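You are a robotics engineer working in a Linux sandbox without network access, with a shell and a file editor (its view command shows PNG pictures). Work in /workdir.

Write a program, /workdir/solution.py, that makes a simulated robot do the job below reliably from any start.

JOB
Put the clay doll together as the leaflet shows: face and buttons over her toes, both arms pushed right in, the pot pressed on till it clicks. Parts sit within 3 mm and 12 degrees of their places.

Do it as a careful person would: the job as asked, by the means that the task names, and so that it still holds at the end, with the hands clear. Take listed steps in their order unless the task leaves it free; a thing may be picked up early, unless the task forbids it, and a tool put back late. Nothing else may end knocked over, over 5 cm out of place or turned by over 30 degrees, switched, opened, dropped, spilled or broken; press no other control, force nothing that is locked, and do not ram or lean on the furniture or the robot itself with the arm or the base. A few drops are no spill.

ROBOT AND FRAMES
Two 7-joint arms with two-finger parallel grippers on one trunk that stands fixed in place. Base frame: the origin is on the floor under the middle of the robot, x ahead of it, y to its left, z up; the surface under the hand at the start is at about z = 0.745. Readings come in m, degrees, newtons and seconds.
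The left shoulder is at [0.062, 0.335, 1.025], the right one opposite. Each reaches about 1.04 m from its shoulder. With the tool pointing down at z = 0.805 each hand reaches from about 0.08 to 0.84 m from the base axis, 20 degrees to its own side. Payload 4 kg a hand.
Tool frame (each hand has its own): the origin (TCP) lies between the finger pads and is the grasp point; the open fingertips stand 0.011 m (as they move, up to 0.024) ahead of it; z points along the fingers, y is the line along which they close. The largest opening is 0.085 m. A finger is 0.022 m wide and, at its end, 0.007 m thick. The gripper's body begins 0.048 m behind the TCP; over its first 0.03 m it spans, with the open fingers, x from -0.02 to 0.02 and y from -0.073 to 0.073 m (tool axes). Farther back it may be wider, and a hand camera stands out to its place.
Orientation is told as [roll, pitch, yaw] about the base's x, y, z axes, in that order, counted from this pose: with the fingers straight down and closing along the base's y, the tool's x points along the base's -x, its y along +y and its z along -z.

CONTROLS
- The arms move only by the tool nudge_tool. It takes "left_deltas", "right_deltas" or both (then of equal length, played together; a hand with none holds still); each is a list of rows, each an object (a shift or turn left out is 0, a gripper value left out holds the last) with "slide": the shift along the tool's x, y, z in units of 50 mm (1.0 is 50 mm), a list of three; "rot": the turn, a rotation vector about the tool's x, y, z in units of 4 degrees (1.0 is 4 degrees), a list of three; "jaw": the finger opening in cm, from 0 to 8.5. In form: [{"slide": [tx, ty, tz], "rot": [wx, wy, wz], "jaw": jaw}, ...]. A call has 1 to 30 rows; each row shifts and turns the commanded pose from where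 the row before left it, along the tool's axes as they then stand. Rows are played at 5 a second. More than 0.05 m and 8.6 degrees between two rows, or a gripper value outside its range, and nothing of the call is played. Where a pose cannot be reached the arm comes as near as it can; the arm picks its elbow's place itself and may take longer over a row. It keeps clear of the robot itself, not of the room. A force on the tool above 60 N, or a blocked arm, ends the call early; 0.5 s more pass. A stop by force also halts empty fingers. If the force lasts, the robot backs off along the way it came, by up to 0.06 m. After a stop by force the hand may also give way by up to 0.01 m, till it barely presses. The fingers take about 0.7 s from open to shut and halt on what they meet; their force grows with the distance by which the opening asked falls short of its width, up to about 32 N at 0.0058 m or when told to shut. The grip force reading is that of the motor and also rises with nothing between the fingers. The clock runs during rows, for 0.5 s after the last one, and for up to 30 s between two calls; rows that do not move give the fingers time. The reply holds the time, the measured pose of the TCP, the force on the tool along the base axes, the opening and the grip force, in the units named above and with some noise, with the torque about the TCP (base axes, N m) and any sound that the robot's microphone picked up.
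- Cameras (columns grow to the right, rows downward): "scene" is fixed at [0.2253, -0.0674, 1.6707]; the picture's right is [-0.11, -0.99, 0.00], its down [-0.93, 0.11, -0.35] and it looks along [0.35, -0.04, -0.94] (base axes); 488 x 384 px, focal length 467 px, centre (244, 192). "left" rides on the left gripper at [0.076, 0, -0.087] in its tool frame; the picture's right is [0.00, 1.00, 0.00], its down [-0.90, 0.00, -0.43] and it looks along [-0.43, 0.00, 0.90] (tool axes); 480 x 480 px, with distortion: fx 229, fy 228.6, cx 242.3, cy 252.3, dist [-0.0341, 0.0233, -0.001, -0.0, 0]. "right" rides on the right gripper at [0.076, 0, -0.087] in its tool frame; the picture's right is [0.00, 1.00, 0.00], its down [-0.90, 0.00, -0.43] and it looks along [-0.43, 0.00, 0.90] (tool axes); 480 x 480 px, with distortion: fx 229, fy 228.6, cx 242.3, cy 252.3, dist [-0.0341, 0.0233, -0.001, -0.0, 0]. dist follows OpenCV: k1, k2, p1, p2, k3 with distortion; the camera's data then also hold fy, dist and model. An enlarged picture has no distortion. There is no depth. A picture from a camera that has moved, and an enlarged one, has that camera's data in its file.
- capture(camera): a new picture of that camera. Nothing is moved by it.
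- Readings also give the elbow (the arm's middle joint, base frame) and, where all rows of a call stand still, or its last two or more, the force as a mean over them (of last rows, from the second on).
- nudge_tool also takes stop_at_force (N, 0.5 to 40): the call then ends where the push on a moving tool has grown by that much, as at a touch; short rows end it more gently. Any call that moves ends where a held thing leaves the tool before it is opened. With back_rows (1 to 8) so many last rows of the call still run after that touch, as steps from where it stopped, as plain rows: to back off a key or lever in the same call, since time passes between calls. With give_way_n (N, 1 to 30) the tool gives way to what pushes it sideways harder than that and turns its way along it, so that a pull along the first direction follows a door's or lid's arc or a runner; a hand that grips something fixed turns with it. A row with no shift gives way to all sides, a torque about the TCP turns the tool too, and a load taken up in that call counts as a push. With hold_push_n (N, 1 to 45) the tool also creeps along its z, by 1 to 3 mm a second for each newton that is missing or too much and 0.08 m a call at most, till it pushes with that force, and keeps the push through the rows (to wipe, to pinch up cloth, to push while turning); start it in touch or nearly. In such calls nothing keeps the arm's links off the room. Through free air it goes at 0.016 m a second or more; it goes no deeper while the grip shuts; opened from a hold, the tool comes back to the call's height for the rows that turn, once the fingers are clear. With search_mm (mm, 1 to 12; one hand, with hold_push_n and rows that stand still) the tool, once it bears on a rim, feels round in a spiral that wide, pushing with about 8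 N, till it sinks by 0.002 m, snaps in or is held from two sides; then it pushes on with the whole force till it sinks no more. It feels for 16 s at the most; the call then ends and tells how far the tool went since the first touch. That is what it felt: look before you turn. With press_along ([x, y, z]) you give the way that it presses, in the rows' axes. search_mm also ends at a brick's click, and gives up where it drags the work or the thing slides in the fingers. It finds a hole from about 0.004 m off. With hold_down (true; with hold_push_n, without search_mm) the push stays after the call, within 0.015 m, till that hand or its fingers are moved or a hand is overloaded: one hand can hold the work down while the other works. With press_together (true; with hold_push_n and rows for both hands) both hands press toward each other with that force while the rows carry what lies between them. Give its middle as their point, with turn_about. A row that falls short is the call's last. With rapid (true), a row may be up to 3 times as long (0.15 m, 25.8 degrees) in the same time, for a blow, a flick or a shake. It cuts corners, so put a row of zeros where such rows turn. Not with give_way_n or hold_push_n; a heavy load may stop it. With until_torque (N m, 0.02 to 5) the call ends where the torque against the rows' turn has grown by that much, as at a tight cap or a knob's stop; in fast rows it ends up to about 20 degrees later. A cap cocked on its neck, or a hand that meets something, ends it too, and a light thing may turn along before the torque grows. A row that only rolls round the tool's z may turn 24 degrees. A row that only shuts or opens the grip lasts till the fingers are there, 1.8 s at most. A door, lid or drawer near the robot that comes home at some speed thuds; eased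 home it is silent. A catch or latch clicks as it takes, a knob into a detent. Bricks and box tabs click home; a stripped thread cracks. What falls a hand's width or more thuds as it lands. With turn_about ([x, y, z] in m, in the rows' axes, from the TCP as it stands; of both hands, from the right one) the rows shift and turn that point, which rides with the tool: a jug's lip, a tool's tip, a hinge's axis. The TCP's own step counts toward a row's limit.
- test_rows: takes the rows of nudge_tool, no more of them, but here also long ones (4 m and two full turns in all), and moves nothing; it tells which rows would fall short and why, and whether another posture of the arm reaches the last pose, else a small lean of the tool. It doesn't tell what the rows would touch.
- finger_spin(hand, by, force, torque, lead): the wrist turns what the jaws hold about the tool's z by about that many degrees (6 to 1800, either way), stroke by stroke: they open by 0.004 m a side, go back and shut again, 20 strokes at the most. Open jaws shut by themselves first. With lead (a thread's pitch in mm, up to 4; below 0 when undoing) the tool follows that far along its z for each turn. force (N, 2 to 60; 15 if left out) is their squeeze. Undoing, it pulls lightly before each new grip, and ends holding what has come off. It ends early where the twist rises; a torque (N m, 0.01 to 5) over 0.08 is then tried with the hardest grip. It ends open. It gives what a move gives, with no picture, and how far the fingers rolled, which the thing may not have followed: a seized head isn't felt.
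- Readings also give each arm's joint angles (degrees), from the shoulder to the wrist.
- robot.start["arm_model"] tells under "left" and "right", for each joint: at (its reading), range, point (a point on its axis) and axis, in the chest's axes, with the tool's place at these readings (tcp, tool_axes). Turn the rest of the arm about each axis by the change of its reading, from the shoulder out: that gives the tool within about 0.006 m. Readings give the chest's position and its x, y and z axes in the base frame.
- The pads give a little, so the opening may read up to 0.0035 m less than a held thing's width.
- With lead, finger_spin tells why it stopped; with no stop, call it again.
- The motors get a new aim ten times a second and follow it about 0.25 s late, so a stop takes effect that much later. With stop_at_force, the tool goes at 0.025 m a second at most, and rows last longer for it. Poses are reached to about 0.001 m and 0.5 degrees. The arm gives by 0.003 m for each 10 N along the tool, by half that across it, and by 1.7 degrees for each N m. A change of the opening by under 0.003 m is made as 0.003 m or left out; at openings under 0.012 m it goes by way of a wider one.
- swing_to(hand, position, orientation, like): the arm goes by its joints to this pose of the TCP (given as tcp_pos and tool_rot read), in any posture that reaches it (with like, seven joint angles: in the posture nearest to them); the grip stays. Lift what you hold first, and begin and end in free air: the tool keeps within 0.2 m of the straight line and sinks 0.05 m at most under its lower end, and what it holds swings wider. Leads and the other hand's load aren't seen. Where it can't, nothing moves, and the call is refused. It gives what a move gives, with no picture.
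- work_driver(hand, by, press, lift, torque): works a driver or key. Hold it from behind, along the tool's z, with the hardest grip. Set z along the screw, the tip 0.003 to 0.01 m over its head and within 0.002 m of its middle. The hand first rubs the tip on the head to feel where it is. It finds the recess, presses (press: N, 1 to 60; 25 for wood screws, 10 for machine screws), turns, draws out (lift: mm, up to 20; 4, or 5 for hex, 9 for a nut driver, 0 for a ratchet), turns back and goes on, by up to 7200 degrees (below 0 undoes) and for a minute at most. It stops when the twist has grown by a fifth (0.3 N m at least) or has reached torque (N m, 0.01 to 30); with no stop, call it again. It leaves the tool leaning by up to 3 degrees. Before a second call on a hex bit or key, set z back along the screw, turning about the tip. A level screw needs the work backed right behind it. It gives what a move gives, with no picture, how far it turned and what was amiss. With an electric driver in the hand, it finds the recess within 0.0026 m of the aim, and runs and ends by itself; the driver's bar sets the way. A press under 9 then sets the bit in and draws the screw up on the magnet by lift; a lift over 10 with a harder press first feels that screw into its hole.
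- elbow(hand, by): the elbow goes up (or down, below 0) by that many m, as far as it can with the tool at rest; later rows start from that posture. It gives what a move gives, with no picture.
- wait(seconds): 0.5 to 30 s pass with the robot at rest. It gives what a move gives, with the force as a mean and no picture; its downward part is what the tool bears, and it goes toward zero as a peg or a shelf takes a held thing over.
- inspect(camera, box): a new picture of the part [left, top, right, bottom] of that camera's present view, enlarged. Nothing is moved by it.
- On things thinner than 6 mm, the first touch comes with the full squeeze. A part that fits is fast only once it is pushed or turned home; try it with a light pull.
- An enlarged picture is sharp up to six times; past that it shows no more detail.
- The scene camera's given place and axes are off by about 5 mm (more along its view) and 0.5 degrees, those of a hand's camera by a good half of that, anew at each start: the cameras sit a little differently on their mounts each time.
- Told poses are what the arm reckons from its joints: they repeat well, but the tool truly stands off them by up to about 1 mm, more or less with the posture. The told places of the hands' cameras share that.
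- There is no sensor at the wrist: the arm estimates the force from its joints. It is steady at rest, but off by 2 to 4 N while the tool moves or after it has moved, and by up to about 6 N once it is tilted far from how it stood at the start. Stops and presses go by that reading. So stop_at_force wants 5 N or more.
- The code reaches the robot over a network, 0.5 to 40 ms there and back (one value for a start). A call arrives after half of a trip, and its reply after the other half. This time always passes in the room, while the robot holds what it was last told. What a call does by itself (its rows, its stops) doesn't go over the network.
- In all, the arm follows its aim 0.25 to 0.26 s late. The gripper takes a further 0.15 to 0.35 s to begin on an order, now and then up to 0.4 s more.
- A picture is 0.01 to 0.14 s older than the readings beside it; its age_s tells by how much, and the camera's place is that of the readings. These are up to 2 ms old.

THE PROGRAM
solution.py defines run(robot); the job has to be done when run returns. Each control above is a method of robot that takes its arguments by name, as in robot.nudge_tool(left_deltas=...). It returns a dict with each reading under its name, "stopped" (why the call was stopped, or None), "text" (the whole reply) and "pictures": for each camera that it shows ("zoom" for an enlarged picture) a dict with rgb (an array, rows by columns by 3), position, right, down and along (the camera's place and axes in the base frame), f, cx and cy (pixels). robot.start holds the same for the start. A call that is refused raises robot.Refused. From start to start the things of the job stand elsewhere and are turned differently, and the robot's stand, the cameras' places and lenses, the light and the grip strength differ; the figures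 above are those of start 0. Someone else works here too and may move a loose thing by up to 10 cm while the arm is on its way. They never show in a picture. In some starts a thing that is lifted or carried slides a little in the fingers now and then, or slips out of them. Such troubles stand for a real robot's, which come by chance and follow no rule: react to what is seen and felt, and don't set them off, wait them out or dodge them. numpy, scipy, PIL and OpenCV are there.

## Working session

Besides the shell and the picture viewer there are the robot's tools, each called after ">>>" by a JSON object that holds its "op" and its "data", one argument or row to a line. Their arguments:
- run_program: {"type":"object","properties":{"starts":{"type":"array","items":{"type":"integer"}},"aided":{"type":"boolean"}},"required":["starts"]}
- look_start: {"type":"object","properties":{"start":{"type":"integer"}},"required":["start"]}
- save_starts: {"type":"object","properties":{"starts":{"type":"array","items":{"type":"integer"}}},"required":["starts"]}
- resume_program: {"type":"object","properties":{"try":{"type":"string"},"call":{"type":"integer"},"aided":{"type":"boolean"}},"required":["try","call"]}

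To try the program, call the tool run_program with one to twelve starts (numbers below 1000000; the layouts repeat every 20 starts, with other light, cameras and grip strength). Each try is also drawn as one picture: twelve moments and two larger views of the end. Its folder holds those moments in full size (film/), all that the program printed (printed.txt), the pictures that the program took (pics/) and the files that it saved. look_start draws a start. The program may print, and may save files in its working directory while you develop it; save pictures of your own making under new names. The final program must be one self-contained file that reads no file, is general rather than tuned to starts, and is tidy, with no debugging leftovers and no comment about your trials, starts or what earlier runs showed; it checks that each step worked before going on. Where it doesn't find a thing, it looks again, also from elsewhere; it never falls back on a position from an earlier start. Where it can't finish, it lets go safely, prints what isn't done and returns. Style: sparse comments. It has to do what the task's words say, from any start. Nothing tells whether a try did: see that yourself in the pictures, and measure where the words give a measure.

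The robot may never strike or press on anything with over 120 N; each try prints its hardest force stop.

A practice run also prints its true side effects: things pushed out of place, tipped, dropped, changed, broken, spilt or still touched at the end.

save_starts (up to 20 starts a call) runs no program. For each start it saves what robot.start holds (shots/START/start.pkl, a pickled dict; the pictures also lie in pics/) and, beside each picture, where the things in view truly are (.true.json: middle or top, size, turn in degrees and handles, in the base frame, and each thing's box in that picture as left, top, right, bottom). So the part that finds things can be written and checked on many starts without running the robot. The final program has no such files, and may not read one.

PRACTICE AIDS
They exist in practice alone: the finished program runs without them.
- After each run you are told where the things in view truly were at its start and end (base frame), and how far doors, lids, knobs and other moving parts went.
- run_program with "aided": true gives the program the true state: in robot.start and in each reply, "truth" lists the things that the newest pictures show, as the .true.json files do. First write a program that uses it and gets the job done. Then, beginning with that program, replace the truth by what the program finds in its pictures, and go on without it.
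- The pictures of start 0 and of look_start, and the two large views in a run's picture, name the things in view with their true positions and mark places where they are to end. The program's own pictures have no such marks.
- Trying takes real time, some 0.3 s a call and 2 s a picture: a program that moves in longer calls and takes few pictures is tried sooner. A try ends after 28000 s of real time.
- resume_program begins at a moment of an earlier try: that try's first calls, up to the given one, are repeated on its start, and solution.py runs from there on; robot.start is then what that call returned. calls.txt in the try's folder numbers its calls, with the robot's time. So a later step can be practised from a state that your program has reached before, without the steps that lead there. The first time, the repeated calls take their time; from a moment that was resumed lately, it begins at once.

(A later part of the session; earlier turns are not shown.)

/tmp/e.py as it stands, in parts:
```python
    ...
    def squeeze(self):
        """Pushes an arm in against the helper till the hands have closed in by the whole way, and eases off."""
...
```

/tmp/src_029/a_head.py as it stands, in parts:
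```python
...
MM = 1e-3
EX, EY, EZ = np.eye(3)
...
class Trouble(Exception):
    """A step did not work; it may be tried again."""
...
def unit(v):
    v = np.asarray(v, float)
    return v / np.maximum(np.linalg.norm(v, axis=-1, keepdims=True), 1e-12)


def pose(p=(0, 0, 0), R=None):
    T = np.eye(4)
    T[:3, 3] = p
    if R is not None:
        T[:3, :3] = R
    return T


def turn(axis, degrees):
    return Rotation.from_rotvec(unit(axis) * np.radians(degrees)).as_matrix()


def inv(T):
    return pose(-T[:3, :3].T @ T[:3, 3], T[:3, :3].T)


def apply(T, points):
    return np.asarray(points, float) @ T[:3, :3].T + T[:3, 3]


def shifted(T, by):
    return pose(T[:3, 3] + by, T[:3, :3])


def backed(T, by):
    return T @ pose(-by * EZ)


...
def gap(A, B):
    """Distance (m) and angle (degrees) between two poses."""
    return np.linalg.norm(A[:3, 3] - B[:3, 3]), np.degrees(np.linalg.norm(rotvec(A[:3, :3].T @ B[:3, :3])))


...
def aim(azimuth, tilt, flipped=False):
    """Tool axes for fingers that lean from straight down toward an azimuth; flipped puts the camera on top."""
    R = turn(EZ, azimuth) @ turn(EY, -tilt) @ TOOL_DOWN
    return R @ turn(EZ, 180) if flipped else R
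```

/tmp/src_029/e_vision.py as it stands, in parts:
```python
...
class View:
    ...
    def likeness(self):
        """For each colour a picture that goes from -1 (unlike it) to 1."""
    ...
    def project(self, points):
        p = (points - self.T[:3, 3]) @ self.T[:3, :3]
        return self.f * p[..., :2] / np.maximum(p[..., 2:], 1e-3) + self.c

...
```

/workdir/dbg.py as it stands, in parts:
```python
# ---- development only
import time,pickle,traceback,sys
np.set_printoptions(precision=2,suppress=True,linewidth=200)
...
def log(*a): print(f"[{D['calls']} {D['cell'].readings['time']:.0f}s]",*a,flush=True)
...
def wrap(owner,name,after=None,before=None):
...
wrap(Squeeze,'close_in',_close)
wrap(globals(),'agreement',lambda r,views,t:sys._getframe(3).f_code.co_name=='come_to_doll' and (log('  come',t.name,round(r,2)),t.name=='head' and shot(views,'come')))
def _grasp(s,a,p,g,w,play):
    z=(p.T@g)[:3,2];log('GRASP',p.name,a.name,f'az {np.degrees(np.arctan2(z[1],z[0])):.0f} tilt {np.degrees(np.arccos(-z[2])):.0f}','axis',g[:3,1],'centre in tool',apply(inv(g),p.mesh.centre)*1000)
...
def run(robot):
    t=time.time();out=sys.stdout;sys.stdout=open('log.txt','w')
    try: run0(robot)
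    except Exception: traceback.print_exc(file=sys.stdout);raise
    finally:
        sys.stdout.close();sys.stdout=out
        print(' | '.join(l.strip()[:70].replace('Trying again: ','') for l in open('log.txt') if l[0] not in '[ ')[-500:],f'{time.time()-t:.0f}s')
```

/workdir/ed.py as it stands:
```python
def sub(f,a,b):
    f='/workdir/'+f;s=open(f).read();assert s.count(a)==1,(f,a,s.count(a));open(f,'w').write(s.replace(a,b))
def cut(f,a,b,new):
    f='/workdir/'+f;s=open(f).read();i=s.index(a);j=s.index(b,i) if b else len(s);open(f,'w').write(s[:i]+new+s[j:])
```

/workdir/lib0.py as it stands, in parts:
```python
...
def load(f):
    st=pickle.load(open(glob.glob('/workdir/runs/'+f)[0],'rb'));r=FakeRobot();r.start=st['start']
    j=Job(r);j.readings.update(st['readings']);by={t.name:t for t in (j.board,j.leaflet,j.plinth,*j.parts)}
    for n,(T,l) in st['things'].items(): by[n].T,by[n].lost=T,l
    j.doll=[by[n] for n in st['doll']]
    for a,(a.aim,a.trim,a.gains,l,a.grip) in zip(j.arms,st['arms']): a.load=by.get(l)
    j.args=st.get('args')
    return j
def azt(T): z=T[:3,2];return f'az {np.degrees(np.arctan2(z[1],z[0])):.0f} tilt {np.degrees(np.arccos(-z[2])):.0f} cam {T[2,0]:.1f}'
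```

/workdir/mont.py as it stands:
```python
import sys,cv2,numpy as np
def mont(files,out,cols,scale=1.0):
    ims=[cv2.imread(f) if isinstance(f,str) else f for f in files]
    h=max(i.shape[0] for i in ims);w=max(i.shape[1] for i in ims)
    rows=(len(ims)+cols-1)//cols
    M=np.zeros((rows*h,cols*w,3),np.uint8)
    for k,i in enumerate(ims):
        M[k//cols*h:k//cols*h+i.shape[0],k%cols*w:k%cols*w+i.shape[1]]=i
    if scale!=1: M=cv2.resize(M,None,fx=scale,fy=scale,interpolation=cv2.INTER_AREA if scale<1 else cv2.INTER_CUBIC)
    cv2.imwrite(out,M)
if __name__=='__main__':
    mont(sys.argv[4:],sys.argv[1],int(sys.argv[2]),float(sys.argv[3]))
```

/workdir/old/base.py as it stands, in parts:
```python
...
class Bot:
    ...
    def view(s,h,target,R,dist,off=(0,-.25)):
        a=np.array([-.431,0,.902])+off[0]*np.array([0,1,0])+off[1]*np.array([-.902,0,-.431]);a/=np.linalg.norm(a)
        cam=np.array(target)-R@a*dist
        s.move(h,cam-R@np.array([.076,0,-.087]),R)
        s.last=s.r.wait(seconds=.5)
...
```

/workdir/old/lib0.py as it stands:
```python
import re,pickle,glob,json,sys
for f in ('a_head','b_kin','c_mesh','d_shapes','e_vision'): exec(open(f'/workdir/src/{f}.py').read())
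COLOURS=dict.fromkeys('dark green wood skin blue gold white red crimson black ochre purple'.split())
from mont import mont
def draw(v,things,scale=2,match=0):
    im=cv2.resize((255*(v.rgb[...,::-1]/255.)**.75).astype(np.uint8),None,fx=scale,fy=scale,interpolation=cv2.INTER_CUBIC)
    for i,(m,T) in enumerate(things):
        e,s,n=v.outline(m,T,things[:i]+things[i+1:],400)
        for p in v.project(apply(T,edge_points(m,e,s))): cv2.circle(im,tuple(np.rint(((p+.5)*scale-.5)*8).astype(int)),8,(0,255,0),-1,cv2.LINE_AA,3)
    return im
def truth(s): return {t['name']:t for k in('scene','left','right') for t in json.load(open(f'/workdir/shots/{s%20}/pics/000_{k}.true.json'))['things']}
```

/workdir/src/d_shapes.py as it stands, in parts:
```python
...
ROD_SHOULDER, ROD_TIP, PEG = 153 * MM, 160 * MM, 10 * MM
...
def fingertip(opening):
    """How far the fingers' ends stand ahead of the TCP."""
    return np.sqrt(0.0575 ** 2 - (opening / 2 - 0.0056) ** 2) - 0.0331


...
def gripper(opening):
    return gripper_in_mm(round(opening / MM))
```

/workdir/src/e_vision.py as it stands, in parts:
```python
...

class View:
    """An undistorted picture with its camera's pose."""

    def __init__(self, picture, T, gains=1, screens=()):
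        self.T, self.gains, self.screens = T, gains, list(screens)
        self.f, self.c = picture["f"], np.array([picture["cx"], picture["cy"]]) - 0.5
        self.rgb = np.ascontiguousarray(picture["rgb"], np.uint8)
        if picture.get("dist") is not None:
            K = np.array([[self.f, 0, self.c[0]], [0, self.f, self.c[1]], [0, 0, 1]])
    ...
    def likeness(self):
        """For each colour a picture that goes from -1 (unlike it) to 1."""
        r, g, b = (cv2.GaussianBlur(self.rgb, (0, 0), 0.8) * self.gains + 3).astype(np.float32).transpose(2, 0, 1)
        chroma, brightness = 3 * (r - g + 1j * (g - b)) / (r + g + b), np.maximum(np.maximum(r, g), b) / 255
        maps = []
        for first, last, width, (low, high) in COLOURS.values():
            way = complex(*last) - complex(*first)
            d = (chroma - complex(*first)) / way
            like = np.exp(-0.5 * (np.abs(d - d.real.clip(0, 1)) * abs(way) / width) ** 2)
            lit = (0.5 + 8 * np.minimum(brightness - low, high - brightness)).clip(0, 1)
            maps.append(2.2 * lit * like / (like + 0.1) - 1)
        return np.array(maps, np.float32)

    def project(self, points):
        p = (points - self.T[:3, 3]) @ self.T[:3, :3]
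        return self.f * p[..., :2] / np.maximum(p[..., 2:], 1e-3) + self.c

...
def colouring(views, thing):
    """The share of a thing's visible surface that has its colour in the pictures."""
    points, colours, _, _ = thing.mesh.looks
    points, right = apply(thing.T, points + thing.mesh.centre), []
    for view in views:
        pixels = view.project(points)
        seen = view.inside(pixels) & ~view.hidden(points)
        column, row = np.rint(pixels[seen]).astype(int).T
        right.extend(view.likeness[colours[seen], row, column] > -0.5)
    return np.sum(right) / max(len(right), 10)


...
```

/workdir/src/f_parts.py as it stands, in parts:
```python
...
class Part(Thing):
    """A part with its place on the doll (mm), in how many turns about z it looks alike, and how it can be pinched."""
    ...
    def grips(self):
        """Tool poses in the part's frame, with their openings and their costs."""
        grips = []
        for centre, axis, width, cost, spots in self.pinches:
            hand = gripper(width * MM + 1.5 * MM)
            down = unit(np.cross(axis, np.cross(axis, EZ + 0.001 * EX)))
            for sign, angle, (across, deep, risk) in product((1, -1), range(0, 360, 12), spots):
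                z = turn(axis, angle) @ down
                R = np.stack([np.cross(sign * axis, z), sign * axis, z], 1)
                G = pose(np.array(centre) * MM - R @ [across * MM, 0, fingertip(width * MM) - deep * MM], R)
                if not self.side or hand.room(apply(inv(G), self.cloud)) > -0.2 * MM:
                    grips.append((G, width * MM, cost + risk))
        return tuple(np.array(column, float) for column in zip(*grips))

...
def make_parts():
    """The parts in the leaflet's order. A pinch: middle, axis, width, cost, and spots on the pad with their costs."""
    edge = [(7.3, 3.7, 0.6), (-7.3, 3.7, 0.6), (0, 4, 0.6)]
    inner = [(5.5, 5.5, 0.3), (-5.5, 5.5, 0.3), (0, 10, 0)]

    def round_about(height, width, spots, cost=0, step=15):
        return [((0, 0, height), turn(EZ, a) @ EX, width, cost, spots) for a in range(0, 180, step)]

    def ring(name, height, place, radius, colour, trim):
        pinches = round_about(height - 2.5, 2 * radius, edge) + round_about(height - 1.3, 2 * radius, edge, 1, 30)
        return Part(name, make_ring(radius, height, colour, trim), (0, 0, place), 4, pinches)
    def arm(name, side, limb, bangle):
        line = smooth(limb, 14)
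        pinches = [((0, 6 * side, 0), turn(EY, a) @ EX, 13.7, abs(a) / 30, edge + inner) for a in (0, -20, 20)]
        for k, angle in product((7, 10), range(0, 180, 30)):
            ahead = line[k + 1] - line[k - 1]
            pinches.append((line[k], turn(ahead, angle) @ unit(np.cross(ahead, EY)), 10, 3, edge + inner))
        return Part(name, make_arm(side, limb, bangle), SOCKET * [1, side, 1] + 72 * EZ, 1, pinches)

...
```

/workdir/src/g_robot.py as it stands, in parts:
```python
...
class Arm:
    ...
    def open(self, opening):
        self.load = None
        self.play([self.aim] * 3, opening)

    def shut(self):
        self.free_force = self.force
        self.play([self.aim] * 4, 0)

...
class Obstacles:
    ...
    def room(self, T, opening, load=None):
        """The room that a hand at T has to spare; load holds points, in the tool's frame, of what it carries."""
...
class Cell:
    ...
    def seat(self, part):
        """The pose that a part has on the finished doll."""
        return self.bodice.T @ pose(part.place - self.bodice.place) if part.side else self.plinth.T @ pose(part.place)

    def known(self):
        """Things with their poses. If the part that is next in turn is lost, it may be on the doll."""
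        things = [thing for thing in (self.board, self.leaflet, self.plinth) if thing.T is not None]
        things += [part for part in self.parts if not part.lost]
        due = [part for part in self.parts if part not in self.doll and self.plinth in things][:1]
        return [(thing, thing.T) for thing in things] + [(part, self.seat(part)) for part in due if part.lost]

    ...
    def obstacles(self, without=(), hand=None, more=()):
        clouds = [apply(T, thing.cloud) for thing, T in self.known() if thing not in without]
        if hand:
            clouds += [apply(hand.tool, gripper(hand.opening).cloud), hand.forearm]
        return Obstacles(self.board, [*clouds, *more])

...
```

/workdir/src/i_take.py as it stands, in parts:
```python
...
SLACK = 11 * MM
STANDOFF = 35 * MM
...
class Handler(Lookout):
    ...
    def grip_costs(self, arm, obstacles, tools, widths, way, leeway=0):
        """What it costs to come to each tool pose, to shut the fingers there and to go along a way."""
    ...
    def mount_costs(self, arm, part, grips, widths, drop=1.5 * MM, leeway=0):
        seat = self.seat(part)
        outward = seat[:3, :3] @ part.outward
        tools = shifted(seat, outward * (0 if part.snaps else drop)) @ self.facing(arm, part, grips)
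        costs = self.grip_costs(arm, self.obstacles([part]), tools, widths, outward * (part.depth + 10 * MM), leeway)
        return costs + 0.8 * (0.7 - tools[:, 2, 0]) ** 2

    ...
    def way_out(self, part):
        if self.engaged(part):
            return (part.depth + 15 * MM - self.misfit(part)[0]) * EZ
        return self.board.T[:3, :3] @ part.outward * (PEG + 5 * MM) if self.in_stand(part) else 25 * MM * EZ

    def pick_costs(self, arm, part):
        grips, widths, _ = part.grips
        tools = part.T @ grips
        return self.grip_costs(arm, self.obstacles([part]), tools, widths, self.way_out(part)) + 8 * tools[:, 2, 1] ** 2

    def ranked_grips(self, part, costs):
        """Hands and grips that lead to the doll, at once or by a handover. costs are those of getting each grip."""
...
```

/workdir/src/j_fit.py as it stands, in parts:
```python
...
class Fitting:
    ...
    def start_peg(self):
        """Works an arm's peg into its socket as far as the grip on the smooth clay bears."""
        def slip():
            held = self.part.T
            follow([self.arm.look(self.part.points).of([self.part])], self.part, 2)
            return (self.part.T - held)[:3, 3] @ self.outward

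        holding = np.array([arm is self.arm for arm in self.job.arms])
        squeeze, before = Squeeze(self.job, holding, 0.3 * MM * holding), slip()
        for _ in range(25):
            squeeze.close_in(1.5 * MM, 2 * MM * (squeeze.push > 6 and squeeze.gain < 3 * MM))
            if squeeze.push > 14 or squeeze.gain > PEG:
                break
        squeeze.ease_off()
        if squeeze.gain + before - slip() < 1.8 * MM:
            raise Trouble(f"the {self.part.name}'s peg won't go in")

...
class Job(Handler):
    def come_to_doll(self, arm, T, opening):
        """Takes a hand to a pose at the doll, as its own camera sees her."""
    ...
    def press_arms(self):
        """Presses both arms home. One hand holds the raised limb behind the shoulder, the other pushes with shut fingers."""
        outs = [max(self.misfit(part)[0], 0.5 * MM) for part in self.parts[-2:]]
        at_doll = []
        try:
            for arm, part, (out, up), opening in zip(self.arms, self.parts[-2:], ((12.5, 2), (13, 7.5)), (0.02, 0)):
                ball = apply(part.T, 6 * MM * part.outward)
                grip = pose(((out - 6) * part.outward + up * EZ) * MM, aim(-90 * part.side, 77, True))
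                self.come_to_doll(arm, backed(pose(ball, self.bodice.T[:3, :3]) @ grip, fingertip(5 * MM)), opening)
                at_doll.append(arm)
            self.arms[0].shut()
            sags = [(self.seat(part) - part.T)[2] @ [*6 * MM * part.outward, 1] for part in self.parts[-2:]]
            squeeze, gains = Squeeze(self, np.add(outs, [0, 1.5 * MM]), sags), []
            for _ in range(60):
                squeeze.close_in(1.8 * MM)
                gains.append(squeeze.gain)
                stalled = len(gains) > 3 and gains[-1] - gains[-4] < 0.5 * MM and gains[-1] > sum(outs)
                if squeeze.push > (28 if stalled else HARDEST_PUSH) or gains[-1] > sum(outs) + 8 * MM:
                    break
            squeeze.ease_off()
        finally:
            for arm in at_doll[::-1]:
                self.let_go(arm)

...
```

```bash
cd /workdir && cat > sm <<'E'
#!/bin/bash
# sm NNN: summary of the end of each start of a run
for d in /workdir/runs/$1_start*; do f=$d/log.txt; [ -f $f ] || continue; echo "== $(basename $d) $(grep -c TROUBLE $f) troubles, $(grep -c HAND_OVER $f) handovers"; (grep gain $f | tail -1; grep SEAT $f | tail -2 | cut -d' ' -f4- | tr '\n' ' '; echo) | sed -E 's/ +/ /g; s/\[ /[/g; s/ \]/]/g; s/^\[[0-9]+ [0-9]+s\] //'; done
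E
chmod +x sm; ./sm 030 | grep -v "^$"; grep -E "gain|SEAT .* arm" runs/030_start16/log.txt | sed -E 's/ +/ /g; s/\[ /[/g; s/ \]/]/g; s/^\[[0-9]+ [0-9]+s\] //' | awk '!/push [-0-3]\./' | grep -v -E " 2[34]\.[0-9] 13\."
```

```text
== 030_start10 0 troubles, 0 handovers
== 030_start16 1 troubles, 1 handovers
gain 13.8 push 30.9 [0.1 -6.9 -0.7] [0.1 6.9 0.5] 0.0 0.0 t4 y-1 [1. 18. 36.] t12 y-5 [-8. -21. -10.] t7 y4
raised arm True [0.14 1.5 5.02] lowered arm True [0.6 0.37 3.94] 
== 030_start17 0 troubles, 0 handovers
gain 5.1 push 29.9 [0.6 -1.5 0.1] [0.6 3.6 -0.2] 7.9 0.0 t0 y2 [0. 23. 33.] t3 y-1 [-8. -23. -8.] t1 y1
raised arm True [0.62 1.1 2.16] lowered arm True [0.02 0.36 4.26] 
== 030_start20 0 troubles, 0 handovers
gain 15.5 push 29.3 [0.4 -7.4 -0.6] [0.8 8. -0.2] 8.6 0.0 t0 y3 [0. 23. 33.] t1 y-2 [-6. -23. -9.] t2 y-1
raised arm True [0.07 0.54 1.45] lowered arm True [0.47 0.47 1.57] 
== 030_start25 0 troubles, 0 handovers
gain 8.1 push 29.3 [1.3 -5.8 0.1] [0.3 2.4 -0.3] 8.1 0.0 t0 y-2 [2. 23. 33.] t2 y-1 [-9. -22. -8.] t1 y2
raised arm True [0.33 0.43 1.48] lowered arm True [0.2 0.31 4.46] 
== 030_start29 0 troubles, 0 handovers
gain 17.2 push 32.6 [0.3 -8.7 -0.9] [0.6 8.5 -0.] 8.4 0.0 t0 y2 [0. 23. 33.] t1 y-3 [-7. -23. -9.] t2 y3
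raised arm True [0.07 0.15 0.94] lowered arm True [0.34 0.61 2.78] 
== 030_start3 0 troubles, 0 handovers
== 030_start31 1 troubles, 0 handovers
gain 14.8 push 29.3 [0.3 -7.5 -0.2] [1. 7.3 -0.] 8.3 0.0 t0 y1 [1. 23. 33.] t0 y-4 [-7. -23. -9.] t1 y3
raised arm True [-0.21 0.2 1.41] lowered arm True [0.38 0.39 1.3] 
== 030_start32 0 troubles, 0 handovers
== 030_start33 0 troubles, 0 handovers
gain 4.1 push 29.6 [1.2 -1.3 0.2] [0.8 2.8 -0.6] 8.0 0.0 t1 y5 [-1. 23. 33.] t1 y-4 [-7. -23. -8.] t1 y-1
raised arm True [-0.1 1.09 3.23] lowered arm True [0.47 0.19 1.66] 
== 030_start38 1 troubles, 1 handovers
gain 5.8 push 28.4 [0.4 -2.3 -0.2] [1.2 3.5 -0.2] 8.0 0.0 t0 y1 [1. 23. 34.] t2 y-3 [-7. -23. -9.] t1 y3
raised arm True [0.52 1.03 4.59] lowered arm True [0.15 0.08 5.39] 
== 030_start7 0 troubles, 0 handovers
Trying again: the pot isn't where it was.
gain 2.7 push 4.9 [-0.4 -1.8 1.] [0.3 0.9 -0.2] 8.1 23.7 t0 y1 [-1. 29. 34.] t2 y1
gain 3.5 push 4.9 [-0.6 -2.8 1.1] [0.3 0.7 -0.3] 8.1 23.7 t0 y1 [-1. 29. 34.] t3 y1
gain 4.5 push 5.5 [-0.1 -3.9 1.1] [0.3 0.7 -0.4] 8.1 23.7 t0 y1 [-1. 28. 34.] t5 y1
gain 4.9 push 5.2 [0.2 -4.3 1.2] [0.3 0.6 -0.4] 8.1 23.7 t0 y1 [-1. 29. 34.] t5 y1
gain 5.0 push 5.5 [0.3 -4.4 1.5] [0.4 0.6 -0.4] 8.1 23.7 t0 y1 [-1. 29. 34.] t5 y0
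gain 6.1 push 6.3 [0.5 -5.7 1.7] [0.4 0.5 -0.4] 8.1 23.7 t1 y1 [0. 28. 35.] t6 y0
gain 6.5 push 6.7 [1. -6.2 1.7] [0.4 0.3 -0.6] 8.1 23.7 t1 y1 [0. 27. 35.] t7 y0
gain 6.5 push 6.7 [1. -6.4 1.7] [0.5 0. -0.4] 8.1 23.7 t1 y1 [0. 27. 35.] t7 y0
gain 7.0 push 7.1 [0.6 -7.1 1.8] [0.5 -0.1 -0.3] 8.1 23.7 t1 y1 [0. 27. 35.] t8 y0
gain 8.0 push 7.2 [0.8 -8.2 1.3] [0.5 -0.2 -0.3] 8.1 23.7 t1 y1 [0. 26. 35.] t8 y0
gain 7.9 push 8.0 [0.8 -8.1 -0.2] [0.5 -0.2 -0.4] 8.1 23.7 t1 y1 [0. 27. 35.] t8 y-1
gain 8.1 push 9.5 [0.9 -8.3 -0.5] [0.5 -0.2 -0.4] 8.1 23.7 t1 y1 [0. 27. 35.] t8 y-1
gain 9.2 push 11.1 [1. -9.2 -0.3] [0.5 -0. -0.4] 8.1 23.7 t1 y0 [0. 26. 35.] t9 y0
gain 10.0 push 12.5 [0.8 -10. -0.] [0.4 -0. -0.4] 8.1 23.7 t1 y0 [0. 25. 35.] t10 y0
gain 10.2 push 14.1 [0.8 -10.1 0.] [0.4 0.1 -0.4] 8.1 23.7 t1 y0 [0. 25. 35.] t10 y0
SEAT raised arm False [7.13 1.35 10.09]
SEAT lowered arm False [5.97 0.55 5.]
gain 2.1 push 6.0 [0.8 -0.7 0.5] [0.2 1.4 0.2] 0.0 0.0 t1 y-2 [1. 22. 37.] t15 y-1 [-8. -27. -9.] t6 y1
gain 2.7 push 7.7 [0.8 -1.3 0.9] [0.4 1.4 -0.1] 0.0 0.0 t1 y-2 [2. 21. 37.] t17 y-1 [-8. -27. -9.] t7 y1
gain 2.8 push 8.5 [0.5 -1.3 0.7] [0.3 1.5 -0.3] 0.0 0.0 t1 y-2 [1. 21. 37.] t17 y-1 [-8. -26. -10.] t7 y2
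gain 2.9 push 10.8 [0.7 -1.2 0.5] [0.4 1.7 -0.3] 0.0 0.0 t0 y-2 [1. 21. 37.] t17 y-1 [-8. -26. -10.] t7 y2
gain 2.9 push 12.2 [0.8 -1.4 0.1] [0.2 1.5 -0.4] 0.0 0.0 t1 y-2 [1. 21. 37.] t17 y-1 [-8. -26. -10.] t8 y1
gain 3.0 push 13.9 [1. -1.8 0.2] [0.3 1.2 -0.3] 0.0 0.0 t1 y-2 [2. 21. 37.] t17 y-2 [-8. -26. -10.] t8 y1
gain 3.3 push 16.0 [0.8 -1.7 -0.2] [0.6 1.6 -0.3] 0.0 0.0 t0 y-2 [2. 21. 36.] t16 y-1 [-8. -25. -10.] t8 y2
gain 3.7 push 18.8 [1.1 -2.1 -0.2] [0.9 1.5 -0.5] 0.0 0.0 t0 y-2 [1. 21. 36.] t16 y-2 [-9. -25. -10.] t9 y2
gain 4.6 push 21.7 [1.4 -2.8 -0.3] [0.9 1.8 -0.3] 0.0 0.0 t0 y-2 [1. 20. 36.] t16 y-3 [-9. -25. -10.] t8 y3
gain 5.6 push 23.4 [1.6 -3.5 -0.2] [1.4 2.1 0.] 0.0 0.0 t1 y-2 [2. 20. 37.] t16 y-3 [-8. -26. -9.] t7 y5
gain 6.5 push 25.5 [1.1 -4. -0.3] [1.5 2.5 0.] 0.0 0.0 t1 y-2 [1. 19. 37.] t15 y-3 [-8. -25. -9.] t7 y6
gain 7.2 push 27.7 [0.4 -3.9 -0.4] [0.8 3.3 0.1] 0.0 0.0 t2 y-2 [2. 20. 37.] t15 y-4 [-7. -25. -9.] t7 y6
gain 8.5 push 28.9 [-0.1 -5. -0.5] [0.7 3.5 -0.] 0.0 0.0 t2 y-1 [1. 19. 37.] t14 y-5 [-8. -25. -9.] t8 y6
gain 9.3 push 30.1 [0. -4.9 -1.1] [1.1 4.4 -0.3] 0.0 0.0 t2 y-1 [1. 19. 36.] t13 y-5 [-7. -25. -10.] t8 y6
gain 12.8 push 26.8 [-0.7 -6.5 -0.3] [-0.4 6.3 1.] 0.0 0.0 t3 y-1 [2. 18. 36.] t13 y-5 [-7. -22. -10.] t6 y4
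gain 13.1 push 27.6 [-0.6 -6.6 -0.6] [-0.2 6.5 0.9] 0.0 0.0 t3 y-1 [2. 18. 36.] t12 y-5 [-7. -22. -10.] t6 y4
gain 13.6 push 29.0 [-0.1 -7.5 -0.4] [-0. 6.1 0.9] 0.0 0.0 t4 y-1 [1. 17. 36.] t12 y-5 [-8. -22. -10.] t7 y4
gain 13.7 push 29.4 [0.7 -6.7 -1.] [-0.1 7. 0.6] 0.0 0.0 t3 y-2 [2. 17. 36.] t11 y-5 [-8. -22. -10.] t6 y4
gain 13.8 push 30.2 [0.8 -6.8 -0.9] [-0. 7. 0.5] 0.0 0.0 t4 y-2 [2. 17. 36.] t11 y-5 [-8. -22. -10.] t7 y4
gain 13.8 push 30.9 [0.1 -6.9 -0.7] [0.1 6.9 0.5] 0.0 0.0 t4 y-1 [1. 18. 36.] t12 y-5 [-8. -21. -10.] t7 y4
SEAT raised arm True [0.14 1.5 5.02]
SEAT lowered arm True [0.6 0.37 3.94]
```

```bash
cd /workdir && for d in runs/030_start*; do grep -h -m1 "GRASP raised" $d/log.txt | cut -c1-110 | tr '\n' ' '; grep -h -m1 "SEAT raised" $d/log.txt | cut -d' ' -f6-; done; grep "SAVED pot" runs/030_start16/log.txt | head -1; cat > /tmp/t1.py <<'E'
exec(open('/workdir/lib0.py').read())
n=re.search(r'\[(\d+) \d+s\] === SAVED pot',open('/workdir/runs/030_start16/log.txt').read())[1]
j=load(f'030_start16/state_{n}.pkl');p=j.parts[7];G,W,Rk=p.grips;a=j.arms[0];ob=j.obstacles([p]);way=j.way_out(p)
pc=j.pick_costs(a,p);mc=j.mount_costs(a,p,G,W)
for k in np.flatnonzero((W>0.012)&np.isfinite(mc)):
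    T=p.T@G[k];w=W[k]
    print(azt(T),apply(inv(G[k]),[0,.006,0])*1000,round(pc[k],1),round(mc[k],1),Rk[k].round(1),np.array([ob.room(X,o) for X,o in((T,w),(T,w+SLACK),(backed(T,STANDOFF),w+SLACK),(shifted(T,way),w))]).round(4)*1000)
E
./py /tmp/t1.py
```

```text
[577 1179s] GRASP raised arm left az -92 tilt 38 axis [-1.    0.    0.03] centre in tool [ 4.35 -1.31 36.13] False [ 7.13  1.35 10.09]
[517 1036s] GRASP raised arm left az -88 tilt 38 axis [-1.    0.   -0.02] centre in tool [ 9.29 -0.89 22.07] True [0.18 0.29 1.51]
[509 1011s] GRASP raised arm left az -89 tilt 38 axis [-1.    0.   -0.02] centre in tool [ 9.29 -0.89 22.07] False [6.64 1.08 1.39]
[515 1014s] GRASP raised arm left az -57 tilt 38 axis [-0.86 -0.5  -0.06] centre in tool [14.04  5.25 25.64] False [5.32 1.32 2.51]
[518 1020s] GRASP raised arm left az -87 tilt 26 axis [-1.    0.   -0.02] centre in tool [10.68 -0.89 19.97] False [7.64 0.88 4.27]
[577 1159s] GRASP raised arm left az -88 tilt 38 axis [-1.    0.   -0.02] centre in tool [ 9.29 -0.89 22.07] False [7.25 1.37 4.7 ]
[519 1019s] GRASP raised arm left az -88 tilt 38 axis [-1.    0.   -0.02] centre in tool [ 9.29 -0.89 22.07] True [0.05 0.23 1.85]
[564 1112s] GRASP raised arm left az -88 tilt 38 axis [-1.    0.   -0.02] centre in tool [ 9.29 -0.89 22.07] True [0.49 0.13 2.13]
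[577 1179s] === SAVED pot
az -90 tilt 74 cam -1.0 [ 7.3   0.   20.69] inf 2.6 0.6 [-17.4 -17.4  -7.7 -17.4]
az -90 tilt 74 cam -1.0 [-7.3   0.   20.69] inf 2.5 0.6 [-31.4 -31.4 -21.7 -31.4]
az -90 tilt 74 cam -1.0 [-0.    0.   20.39] inf 2.6 0.6 [-24.5 -24.5 -14.8 -24.5]
az -90 tilt 74 cam -1.0 [ 5.5   0.   18.89] inf 2.7 0.3 [-19.6 -19.6  -9.9 -19.6]
az -90 tilt 74 cam -1.0 [-5.5   0.   18.89] inf 2.6 0.3 [-30.2 -30.2 -20.5 -30.2]
az -90 tilt 62 cam -0.9 [ 7.3   0.   20.69] inf 2.5 0.6 [-23.6 -23.6 -19.2 -27.9]
az -90 tilt 62 cam -0.9 [-7.3   0.   20.69] inf 2.3 0.6 [-31.3 -31.3 -21.1 -32.7]
az -90 tilt 62 cam -0.9 [ 0.    0.   20.39] inf 2.4 0.6 [-28.  -28.  -21.  -31.2]
az -90 tilt 62 cam -0.9 [-5.5   0.   18.89] inf 2.5 0.3 [-30.6 -30.6 -22.6 -32.5]
az -90 tilt 50 cam -0.8 [-7.3   0.   20.69] inf 2.1 0.6 [-17.6 -17.6 -17.  -20.6]
az -90 tilt 50 cam -0.8 [-5.5   0.   18.89] inf 2.3 0.3 [-16.8 -16.8 -18.1 -21. ]
az -90 tilt 74 cam 1.0 [ 7.3   0.   20.69] inf 4.7 0.6 [-18.1 -18.1 -17.9 -19.9]
az -90 tilt 74 cam 1.0 [-7.3   0.   20.69] inf 4.2 0.6 [-27.6 -27.6 -19.4 -25.1]
az -90 tilt 74 cam 1.0 [ 0.    0.   20.39] inf 4.6 0.6 [-23.2 -23.2 -18.3 -20.4]
az -90 tilt 74 cam 1.0 [ 5.5   0.   18.89] inf 4.8 0.3 [-19.4 -19.4 -17.8 -19.3]
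az -90 tilt 74 cam 1.0 [-5.5   0.   18.89] inf 4.6 0.3 [-26.5 -26.5 -20.8 -24. ]
az -90 tilt 62 cam 0.9 [ 7.3   0.   20.69] inf 1.8 0.6 [-31.3 -31.3 -21.1 -32.7]
az -90 tilt 62 cam 0.9 [-7.3   0.   20.69] inf 1.7 0.6 [-23.6 -23.6 -19.2 -27.9]
az -90 tilt 62 cam 0.9 [-0.    0.   20.39] inf 1.7 0.6 [-28.  -28.  -21.  -31.2]
az -90 tilt 62 cam 0.9 [ 5.5   0.   18.89] inf 1.9 0.3 [-30.6 -30.6 -22.6 -32.5]
az -90 tilt 50 cam 0.8 [ 7.3   0.   20.69] inf 0.7 0.6 [-14.1 -14.1 -14.1 -17.2]
az -90 tilt 50 cam 0.8 [ 5.5   0.   18.89] inf 0.9 0.3 [-13.4 -13.4 -13.4 -16.8]
az -84 tilt 75 cam -0.9 [-7.3   0.   20.69] inf 2.4 1.3 [-33. -33. -24. -33.]
az -84 tilt 75 cam -0.9 [-5.5   0.   18.89] inf 2.5 1.0 [-31.9 -31.9 -22.8 -31.9]
az -84 tilt 75 cam 0.9 [ 7.3  -0.   20.69] inf 3.6 1.3 [-34.4 -34.4 -23.4 -31.7]
az -84 tilt 75 cam 0.9 [ 5.5  -0.   18.89] inf 3.7 1.0 [-35.  -35.  -25.2 -32.5]
az -96 tilt 75 cam -0.9 [-7.3   0.   20.69] inf 2.4 1.3 [-33. -33. -24. -33.]
az -96 tilt 75 cam -0.9 [-5.5   0.   18.89] inf 2.5 1.0 [-31.9 -31.9 -22.8 -31.9]
az -96 tilt 75 cam 0.9 [ 7.3  -0.   20.69] inf 0.5 1.3 [-2.4 -2.4 -2.9 -4.3]
az -96 tilt 75 cam 0.9 [ 5.5  -0.   18.89] inf 0.6 1.0 [-2.8 -2.8 -2.8 -2.5]
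```

```bash
cd /workdir && cat > /tmp/t1.py <<'E'
exec(open('/workdir/lib0.py').read())
n=re.search(r'\[(\d+) \d+s\] === SAVED pot',open('/workdir/runs/030_start16/log.txt').read())[1]
j=load(f'030_start16/state_{n}.pkl');p=j.parts[7];a=j.arms[0];ob=j.obstacles([p]);way=j.way_out(p);w=.0137
print(gap(p.T,j.board.T@p.home))
for az in (-90,-100,-110):
 for tilt in (26,32,38,44,50,56):
  s=''
  for ac,deep in((7.3,3.7),(5.5,5.5),(8.5,2.5)):
    R=aim(az,tilt,True);G=pose(np.array([0,.006,0])-R@[ac*MM,0,fingertip(w)-deep*MM],R)
    T=p.T@G;M=j.seat(p)@G
    s+=f"  own {gripper(w+.0015).room(apply(inv(G),p.cloud))*1000:4.1f} pick {min(ob.room(X,o) for X,o in((T,w),(T,w+SLACK),(backed(T,STANDOFF),w+SLACK),(shifted(T,way),w)))*1000:5.1f} mount {ob.room(M,w)*1000:4.1f} {ob.room(shifted(M,.003*EY),w)*1000:4.1f} |"
  print(az,tilt,s)
E
./py /tmp/t1.py
```

```text
(np.float64(2.7194799110210365e-16), np.float64(1.1931734853489165e-15))
-90 26   own -1.4 pick   0.8 mount  2.8  5.3 |  own -1.4 pick  -1.1 mount  0.9  3.2 |  own -1.3 pick   2.5 mount  4.3  6.7 |
-90 32   own -1.2 pick   1.0 mount  2.8  5.3 |  own -1.4 pick  -0.8 mount  1.1  3.1 |  own -0.8 pick   2.3 mount  4.1  6.6 |
-90 38   own -0.1 pick  -1.2 mount  2.5  5.0 |  own -1.1 pick  -0.6 mount  0.7  3.0 |  own  0.3 pick  -1.9 mount  4.0  6.4 |
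-90 44   own  0.3 pick -12.2 mount  2.3  4.9 |  own  0.2 pick -11.4 mount  0.2  2.7 |  own  0.3 pick -12.8 mount  3.9  6.4 |
-90 50   own  0.3 pick -18.3 mount  2.2  4.9 |  own  0.3 pick -18.2 mount  0.5  2.6 |  own  0.3 pick -18.4 mount  3.8  6.4 |
-90 56   own  0.3 pick -28.7 mount  2.3  5.0 |  own  0.3 pick -27.8 mount  0.7  2.8 |  own  0.3 pick -29.3 mount  3.9  6.4 |
-100 26   own -3.2 pick   0.0 mount  1.5  3.9 |  own -3.3 pick  -0.9 mount -0.4  1.7 |  own -3.1 pick   1.2 mount  3.2  5.5 |
-100 32   own -2.7 pick  -0.3 mount  1.7  3.9 |  own -3.3 pick  -1.1 mount -0.2  1.8 |  own -2.3 pick   1.1 mount  2.9  5.3 |
-100 38   own -1.2 pick  -0.5 mount  1.4  3.6 |  own -2.7 pick  -1.5 mount -0.4  1.9 |  own  0.2 pick   1.0 mount  2.7  5.1 |
-100 44   own  0.2 pick  -0.3 mount  1.0  3.5 |  own -1.1 pick  -1.7 mount -0.8  1.4 |  own  0.2 pick   1.1 mount  2.6  5.1 |
-100 50   own  0.2 pick  -0.3 mount  0.9  3.4 |  own  0.2 pick  -1.4 mount -0.6  1.3 |  own  0.2 pick   1.1 mount  2.5  5.0 |
-100 56   own  0.2 pick  -3.4 mount  1.0  3.5 |  own  0.2 pick  -3.0 mount -0.4  1.6 |  own  0.2 pick  -3.6 mount  2.6  5.1 |
-110 26   own -4.3 pick  -1.1 mount  0.6  2.6 |  own -4.9 pick  -2.5 mount -1.2  0.1 |  own -3.8 pick   0.1 mount  1.9  4.3 |
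-110 32   own -2.9 pick  -1.2 mount  0.6  2.7 |  own -4.7 pick  -2.7 mount -1.2  0.5 |  own -2.7 pick  -0.2 mount  1.8  4.0 |
-110 38   own -2.1 pick  -1.2 mount  0.3  2.4 |  own -3.0 pick  -2.9 mount -1.5  0.5 |  own -1.1 pick  -0.2 mount  1.5  3.9 |
-110 44   own -0.6 pick  -1.2 mount -0.1  2.1 |  own -1.2 pick  -2.9 mount -1.9  0.0 |  own -0.6 pick   0.0 mount  1.3  3.8 |
-110 50   own -0.6 pick  -1.0 mount -0.3  2.0 |  own -0.6 pick  -2.7 mount -1.7 -0.3 |  own -0.3 pick  -0.2 mount  1.2  3.7 |
-110 56   own -0.3 pick  -1.0 mount -0.2  2.2 |  own -0.6 pick  -2.8 mount -1.4  0.1 |  own -0.1 pick  -0.0 mount  1.3  3.8 |
```

```bash
cd /workdir && grep -E "gain|SEAT .* arm|GRASP low|braced|come" runs/030_start16/log.txt | sed -E 's/ +/ /g; s/\[ /[/g; s/ \]/]/g' | sed -n '/GRASP low/,$p' | head -36 | cut -c1-150; ls runs/030_start16 | grep -E "come|d0(7[2-9]|8).*arm"
```

```text
[673 1344s] GRASP lowered arm right az 90 tilt 38 axis [1. 0. 0.] centre in tool [1.03 -6.7 31.74]
[737 1451s] braced 0.0237 [-1.2 0.7 -1.4] [0.2 -1.8 2.7]
[739 1452s] gain -0.1 push 3.6 [0.2 0. 0.] [0.2 -0.1 -0.2] 23.7 13.7 t0 y1 [-1. 25. 36.] t9 y-1 [-7. -32. -8.] t1 y0
[740 1453s] gain 0.9 push 5.9 [0.4 -0.6 0.2] [0.2 0.3 -0.2] 23.7 13.7 t0 y1 [-1. 26. 36.] t9 y-1 [-7. -31. -8.] t0 y0
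[741 1454s] gain 0.8 push 8.4 [0.4 -0.6 0.2] [0.3 0.2 -0.2] 23.7 13.7 t0 y1 [-1. 26. 36.] t9 y-1 [-7. -31. -8.] t0 y0
[742 1456s] gain 2.4 push 8.6~ [0.5 -1. 0.2] [0.5 1.4 -0.2] 23.7 13.7 t0 y1 [-1. 25. 36.] t9 y0 [-7. -30. -9.] t2 y0
[743 1458s] gain 3.3 push 11.2~ [0.6 -0.9 0.1] [0.8 2.4 -0.] 23.7 13.7 t1 y1 [-1. 26. 35.] t8 y-1 [-7. -29. -8.] t2 y0
[744 1459s] gain 3.5 push 13.9 [0.7 -1. 0.1] [0.8 2.5 -0.1] 23.7 13.7 t1 y1 [-1. 26. 35.] t8 y-1 [-7. -29. -8.] t2 y0
[745 1460s] gain 4.3 push 15.8 [0.7 -1. 0.1] [0.5 3.2 0.] 23.7 13.7 t1 y1 [-1. 26. 35.] t8 y0 [-7. -28. -8.] t2 y0
[760 1488s] SEAT lowered arm False [5.97 0.55 5.]
[779 1524s] gain 0.4 push 1.0 [-0.4 -0.4 0.7] [0.1 -0. -0.5] 0.0 0.0 t1 y-1 [0. 23. 37.] t13 y-1 [-8. -27. -9.] t5 y1
[780 1524s] gain 0.7 push 2.9 [0.2 0.1 -0.4] [-0.2 0.8 0.6] 0.0 0.0 t1 y-2 [1. 23. 37.] t12 y0 [-8. -27. -9.] t5 y1
[781 1525s] gain 1.2 push 3.6 [0.5 -1.1 0.3] [0.1 0.1 0.8] 0.0 0.0 t1 y-2 [1. 23. 36.] t13 y0 [-8. -27. -10.] t5 y1
[782 1526s] gain 2.1 push 6.0 [0.8 -0.7 0.5] [0.2 1.4 0.2] 0.0 0.0 t1 y-2 [1. 22. 37.] t15 y-1 [-8. -27. -9.] t6 y1
[783 1527s] gain 2.7 push 7.7 [0.8 -1.3 0.9] [0.4 1.4 -0.1] 0.0 0.0 t1 y-2 [2. 21. 37.] t17 y-1 [-8. -27. -9.] t7 y1
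[784 1528s] gain 2.8 push 8.5 [0.5 -1.3 0.7] [0.3 1.5 -0.3] 0.0 0.0 t1 y-2 [1. 21. 37.] t17 y-1 [-8. -26. -10.] t7 y2
[785 1529s] gain 2.9 push 10.8 [0.7 -1.2 0.5] [0.4 1.7 -0.3] 0.0 0.0 t0 y-2 [1. 21. 37.] t17 y-1 [-8. -26. -10.] t7 y2
[786 1530s] gain 2.9 push 12.2 [0.8 -1.4 0.1] [0.2 1.5 -0.4] 0.0 0.0 t1 y-2 [1. 21. 37.] t17 y-1 [-8. -26. -10.] t8 y1
[787 1531s] gain 3.0 push 13.9 [1. -1.8 0.2] [0.3 1.2 -0.3] 0.0 0.0 t1 y-2 [2. 21. 37.] t17 y-2 [-8. -26. -10.] t8 y1
[788 1532s] gain 3.3 push 16.0 [0.8 -1.7 -0.2] [0.6 1.6 -0.3] 0.0 0.0 t0 y-2 [2. 21. 36.] t16 y-1 [-8. -25. -10.] t8 y2
[789 1533s] gain 3.7 push 18.8 [1.1 -2.1 -0.2] [0.9 1.5 -0.5] 0.0 0.0 t0 y-2 [1. 21. 36.] t16 y-2 [-9. -25. -10.] t9 y2
[790 1534s] gain 4.6 push 21.7 [1.4 -2.8 -0.3] [0.9 1.8 -0.3] 0.0 0.0 t0 y-2 [1. 20. 36.] t16 y-3 [-9. -25. -10.] t8 y3
[791 1534s] gain 5.6 push 23.4 [1.6 -3.5 -0.2] [1.4 2.1 0.] 0.0 0.0 t1 y-2 [2. 20. 37.] t16 y-3 [-8. -26. -9.] t7 y5
[792 1535s] gain 6.5 push 25.5 [1.1 -4. -0.3] [1.5 2.5 0.] 0.0 0.0 t1 y-2 [1. 19. 37.] t15 y-3 [-8. -25. -9.] t7 y6
[793 1536s] gain 7.2 push 27.7 [0.4 -3.9 -0.4] [0.8 3.3 0.1] 0.0 0.0 t2 y-2 [2. 20. 37.] t15 y-4 [-7. -25. -9.] t7 y6
[794 1537s] gain 8.5 push 28.9 [-0.1 -5. -0.5] [0.7 3.5 -0.] 0.0 0.0 t2 y-1 [1. 19. 37.] t14 y-5 [-8. -25. -9.] t8 y6
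[795 1538s] gain 9.3 push 30.1 [0. -4.9 -1.1] [1.1 4.4 -0.3] 0.0 0.0 t2 y-1 [1. 19. 36.] t13 y-5 [-7. -25. -10.] t8 y6
[796 1539s] gain 12.8 push 26.8 [-0.7 -6.5 -0.3] [-0.4 6.3 1.] 0.0 0.0 t3 y-1 [2. 18. 36.] t13 y-5 [-7. -22. -10.] t6 y4
[797 1540s] gain 13.1 push 27.6 [-0.6 -6.6 -0.6] [-0.2 6.5 0.9] 0.0 0.0 t3 y-1 [2. 18. 36.] t12 y-5 [-7. -22. -10.] t6 y4
[798 1541s] gain 13.6 push 29.0 [-0.1 -7.5 -0.4] [-0. 6.1 0.9] 0.0 0.0 t4 y-1 [1. 17. 36.] t12 y-5 [-8. -22. -10.] t7 y4
[799 1542s] gain 13.7 push 29.4 [0.7 -6.7 -1.] [-0.1 7. 0.6] 0.0 0.0 t3 y-2 [2. 17. 36.] t11 y-5 [-8. -22. -10.] t6 y4
[800 1543s] gain 13.8 push 30.2 [0.8 -6.8 -0.9] [-0. 7. 0.5] 0.0 0.0 t4 y-2 [2. 17. 36.] t11 y-5 [-8. -22. -10.] t7 y4
[801 1544s] gain 13.8 push 30.9 [0.1 -6.9 -0.7] [0.1 6.9 0.5] 0.0 0.0 t4 y-1 [1. 18. 36.] t12 y-5 [-8. -21. -10.] t7 y4
[816 1571s] SEAT raised arm True [0.14 1.5 5.02]
[819 1575s] SEAT lowered arm True [0.6 0.37 3.94]
d0738_144_lowered_arm.jpg
d0749_145_lowered_arm.jpg
d0760_147_lowered_arm.jpg
d0816_151_raised_arm.jpg
d0819_153_lowered_arm.jpg
```

```bash
cd /workdir && cat > /tmp/e1.py <<'E'
exec(open('/workdir/ed.py').read())
cut('src/f_parts.py','''        pinches = [((0, 6 * side, 0)''','''        return Part(name, make_arm''','''        pinches = [((0, 6 * side, 0), turn(EZ, a) @ turn(EY, b) @ EX, 13.7, np.hypot(a, b) / 30, edge + inner)
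                   for a, b in product((0, -5, 5, -10, 10), (0, -20, 20))]
        for k, angle in product((7, 10), range(0, 180, 30)):
            ahead = line[k + 1] - line[k - 1]
            pinches.append((line[k], turn(ahead, angle) @ unit(np.cross(ahead, EY)), 10, k / 2, edge + inner))
''')
sub('src/f_parts.py','range(0, 360, 12), spots)','range(0, 360, 8 if self.side else 12), spots)')
sub('src/f_parts.py','edge = [(7.3, 3.7, 0.6), (-7.3, 3.7, 0.6), (0, 4, 0.6)]','edge = [(7.5, 3.4, 0.6), (-7.5, 3.4, 0.6), (0, 4, 0.6)]')
sub('src/g_robot.py','''things += [part for part in self.parts if not part.lost]''','''things += [part for part in self.parts if part in self.doll or not part.lost]''')
sub('src/i_take.py','''        costs = self.grip_costs(arm, self.obstacles([part]), tools, widths, outward * (part.depth + 10 * MM), leeway)
        return costs + 0.8''','''        _, distinct, alike = np.unique(tools.reshape(-1, 16).round(4), return_index=True, return_inverse=True, axis=0)
        costs = self.grip_costs(arm, self.obstacles([part]), tools[distinct], np.take(widths, distinct),
                                outward * (part.depth + 10 * MM), leeway)
        return costs[alike.ravel()] + 0.8''')
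cut('src/e_vision.py','''        """For each colour a picture''','''    def project(''','''        return likeness(cv2.GaussianBlur(self.rgb, (0, 0), 0.8) * self.gains)

''')
sub('src/e_vision.py','''class View:''','''def likeness(rgb):
    """For each known colour, how like it the pixels are: from -1 to 1."""
    r, g, b = np.moveaxis(np.float32(rgb) + 3, -1, 0)
    chroma, brightness = 3 * (r - g + 1j * (g - b)) / (r + g + b), np.maximum(np.maximum(r, g), b) / 255
    maps = np.empty((len(COLOURS), *r.shape), np.float32)
    for k, (first, last, width, (low, high)) in enumerate(COLOURS.values()):
        way = complex(*last) - complex(*first)
        d = (chroma - complex(*first)) / way
        like = np.exp(-0.5 * np.minimum(np.abs(d - d.real.clip(0, 1)) * abs(way) / width, 6) ** 2)
        lit = (0.5 + 8 * np.minimum(brightness - low, high - brightness)).clip(0, 1)
        maps[k] = 2.2 * lit * like / (like + 0.1) - 1
    return maps


class View:''')
sub('src/e_vision.py','''        right.extend(view.likeness[colours[seen], row, column] > -0.5)''','''        like = likeness(cv2.GaussianBlur(view.rgb, (0, 0), 0.8)[row, column] * view.gains)
        right.extend(like[colours[seen], np.arange(len(row))] > -0.5)''')
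sub('src/j_fit.py','''            if squeeze.push > 14 or squeeze.gain > PEG:''','''            if squeeze.push > 14 or squeeze.gain > (PEG if self.arm.opening > 11.5 * MM else 3 * MM):''')
sub('src/j_fit.py','''as far as the grip on the smooth clay bears."""''','''as far as the grip bears: that on the limb less than that on the shoulder."""''')
cut('src/j_fit.py','''            for arm, part, (out, up), opening''','''            sags =''','''            for arm, part, spot, opening in zip(self.arms, self.parts[-2:], ((0, 11.6, 6), (0, -13, 7.5)), (0.02, 0)):
                ends = pose(apply(part.T, np.multiply(spot, MM)), self.bodice.T[:3, :3] @ aim(-90 * part.side, 77, True))
                self.come_to_doll(arm, backed(ends, fingertip(5 * MM)), opening)
                at_doll.append(arm)
            self.arms[0].shut()
            if self.arms[0].opening < 5 * MM:
                self.parts[-2].lost = True
                raise Trouble("the fingers missed the raised arm")
''')
sub('dbg.py',"f'{time.time()-t:.0f}s')","f'{time.time()-t:.0f}s cpu {time.process_time():.0f}s {resource.getrusage(0).ru_maxrss//1024}MB')")
sub('dbg.py',"import time,pickle","import resource,time,pickle")
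cut('dbg.py',"wrap(globals(),'agreement'","def _grasp","")
E
python3 /tmp/e1.py; cat > /tmp/t1.py <<'E'
exec(open('/workdir/lib0.py').read())
import resource
for r in ('030_start16','030_start25','030_start29','030_start33'):
  n=re.search(r'\[(\d+) \d+s\] === SAVED pot',open(f'/workdir/runs/{r}/log.txt').read())[1]
  j=load(f'{r}/state_{n}.pkl')
  for p in j.parts[7:]:
    t=time.time();c={a:j.pick_costs(a,p) for a in j.arms};ch=j.ranked_grips(p,c)
    print(r,p.name,len(p.grips[0]),f'{time.time()-t:.0f}s',[(a.name[0],azt(p.T@g),float(w*1000)) for a,g,w in ch[:3]])
    p.T=j.seat(p);j.doll.append(p)
j=load('029_start10/state_455.pkl');p=j.parts[6]
t=time.time();c={a:j.pick_costs(a,p) for a in j.arms};ch=j.ranked_grips(p,c);print(len(ch),time.time()-t,resource.getrusage(0).ru_maxrss//1024)
E
./py /tmp/t1.py
```

```text
030_start16 raised arm 8740 15s [('l', 'az -95 tilt 42 cam 0.7', 13.700000000000001), ('l', 'az -88 tilt 34 cam 0.6', 10.0), ('l', 'az -88 tilt 34 cam 0.6', 10.0)]
030_start16 lowered arm 7434 10s [('r', 'az 90 tilt 42 cam 0.7', 13.700000000000001), ('r', 'az 90 tilt 34 cam 0.6', 13.700000000000001), ('r', 'az 90 tilt 50 cam 0.8', 13.700000000000001)]
030_start25 raised arm 8740 15s [('l', 'az -57 tilt 34 cam 0.6', 10.0), ('l', 'az -57 tilt 34 cam 0.6', 10.0), ('l', 'az -57 tilt 34 cam 0.6', 10.0)]
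030_start25 lowered arm 7434 10s [('r', 'az 90 tilt 50 cam 0.8', 13.700000000000001), ('r', 'az 90 tilt 42 cam 0.7', 13.700000000000001), ('r', 'az 90 tilt 34 cam 0.6', 13.700000000000001)]
030_start29 raised arm 8740 14s [('l', 'az -95 tilt 42 cam 0.7', 13.700000000000001), ('l', 'az -88 tilt 34 cam 0.6', 10.0), ('l', 'az -87 tilt 26 cam 0.4', 10.0)]
030_start29 lowered arm 7434 11s [('r', 'az 90 tilt 50 cam 0.8', 13.700000000000001), ('r', 'az 90 tilt 42 cam 0.7', 13.700000000000001), ('r', 'az 90 tilt 34 cam 0.6', 13.700000000000001)]
030_start33 raised arm 8740 14s [('l', 'az -95 tilt 42 cam 0.7', 13.700000000000001), ('l', 'az -88 tilt 34 cam 0.6', 10.0), ('l', 'az -87 tilt 26 cam 0.4', 10.0)]
030_start33 lowered arm 7434 10s [('r', 'az 90 tilt 42 cam 0.7', 13.700000000000001), ('r', 'az 90 tilt 50 cam 0.8', 13.700000000000001), ('r', 'az 90 tilt 34 cam 0.6', 13.700000000000001)]
11 7.042686700820923 162
```

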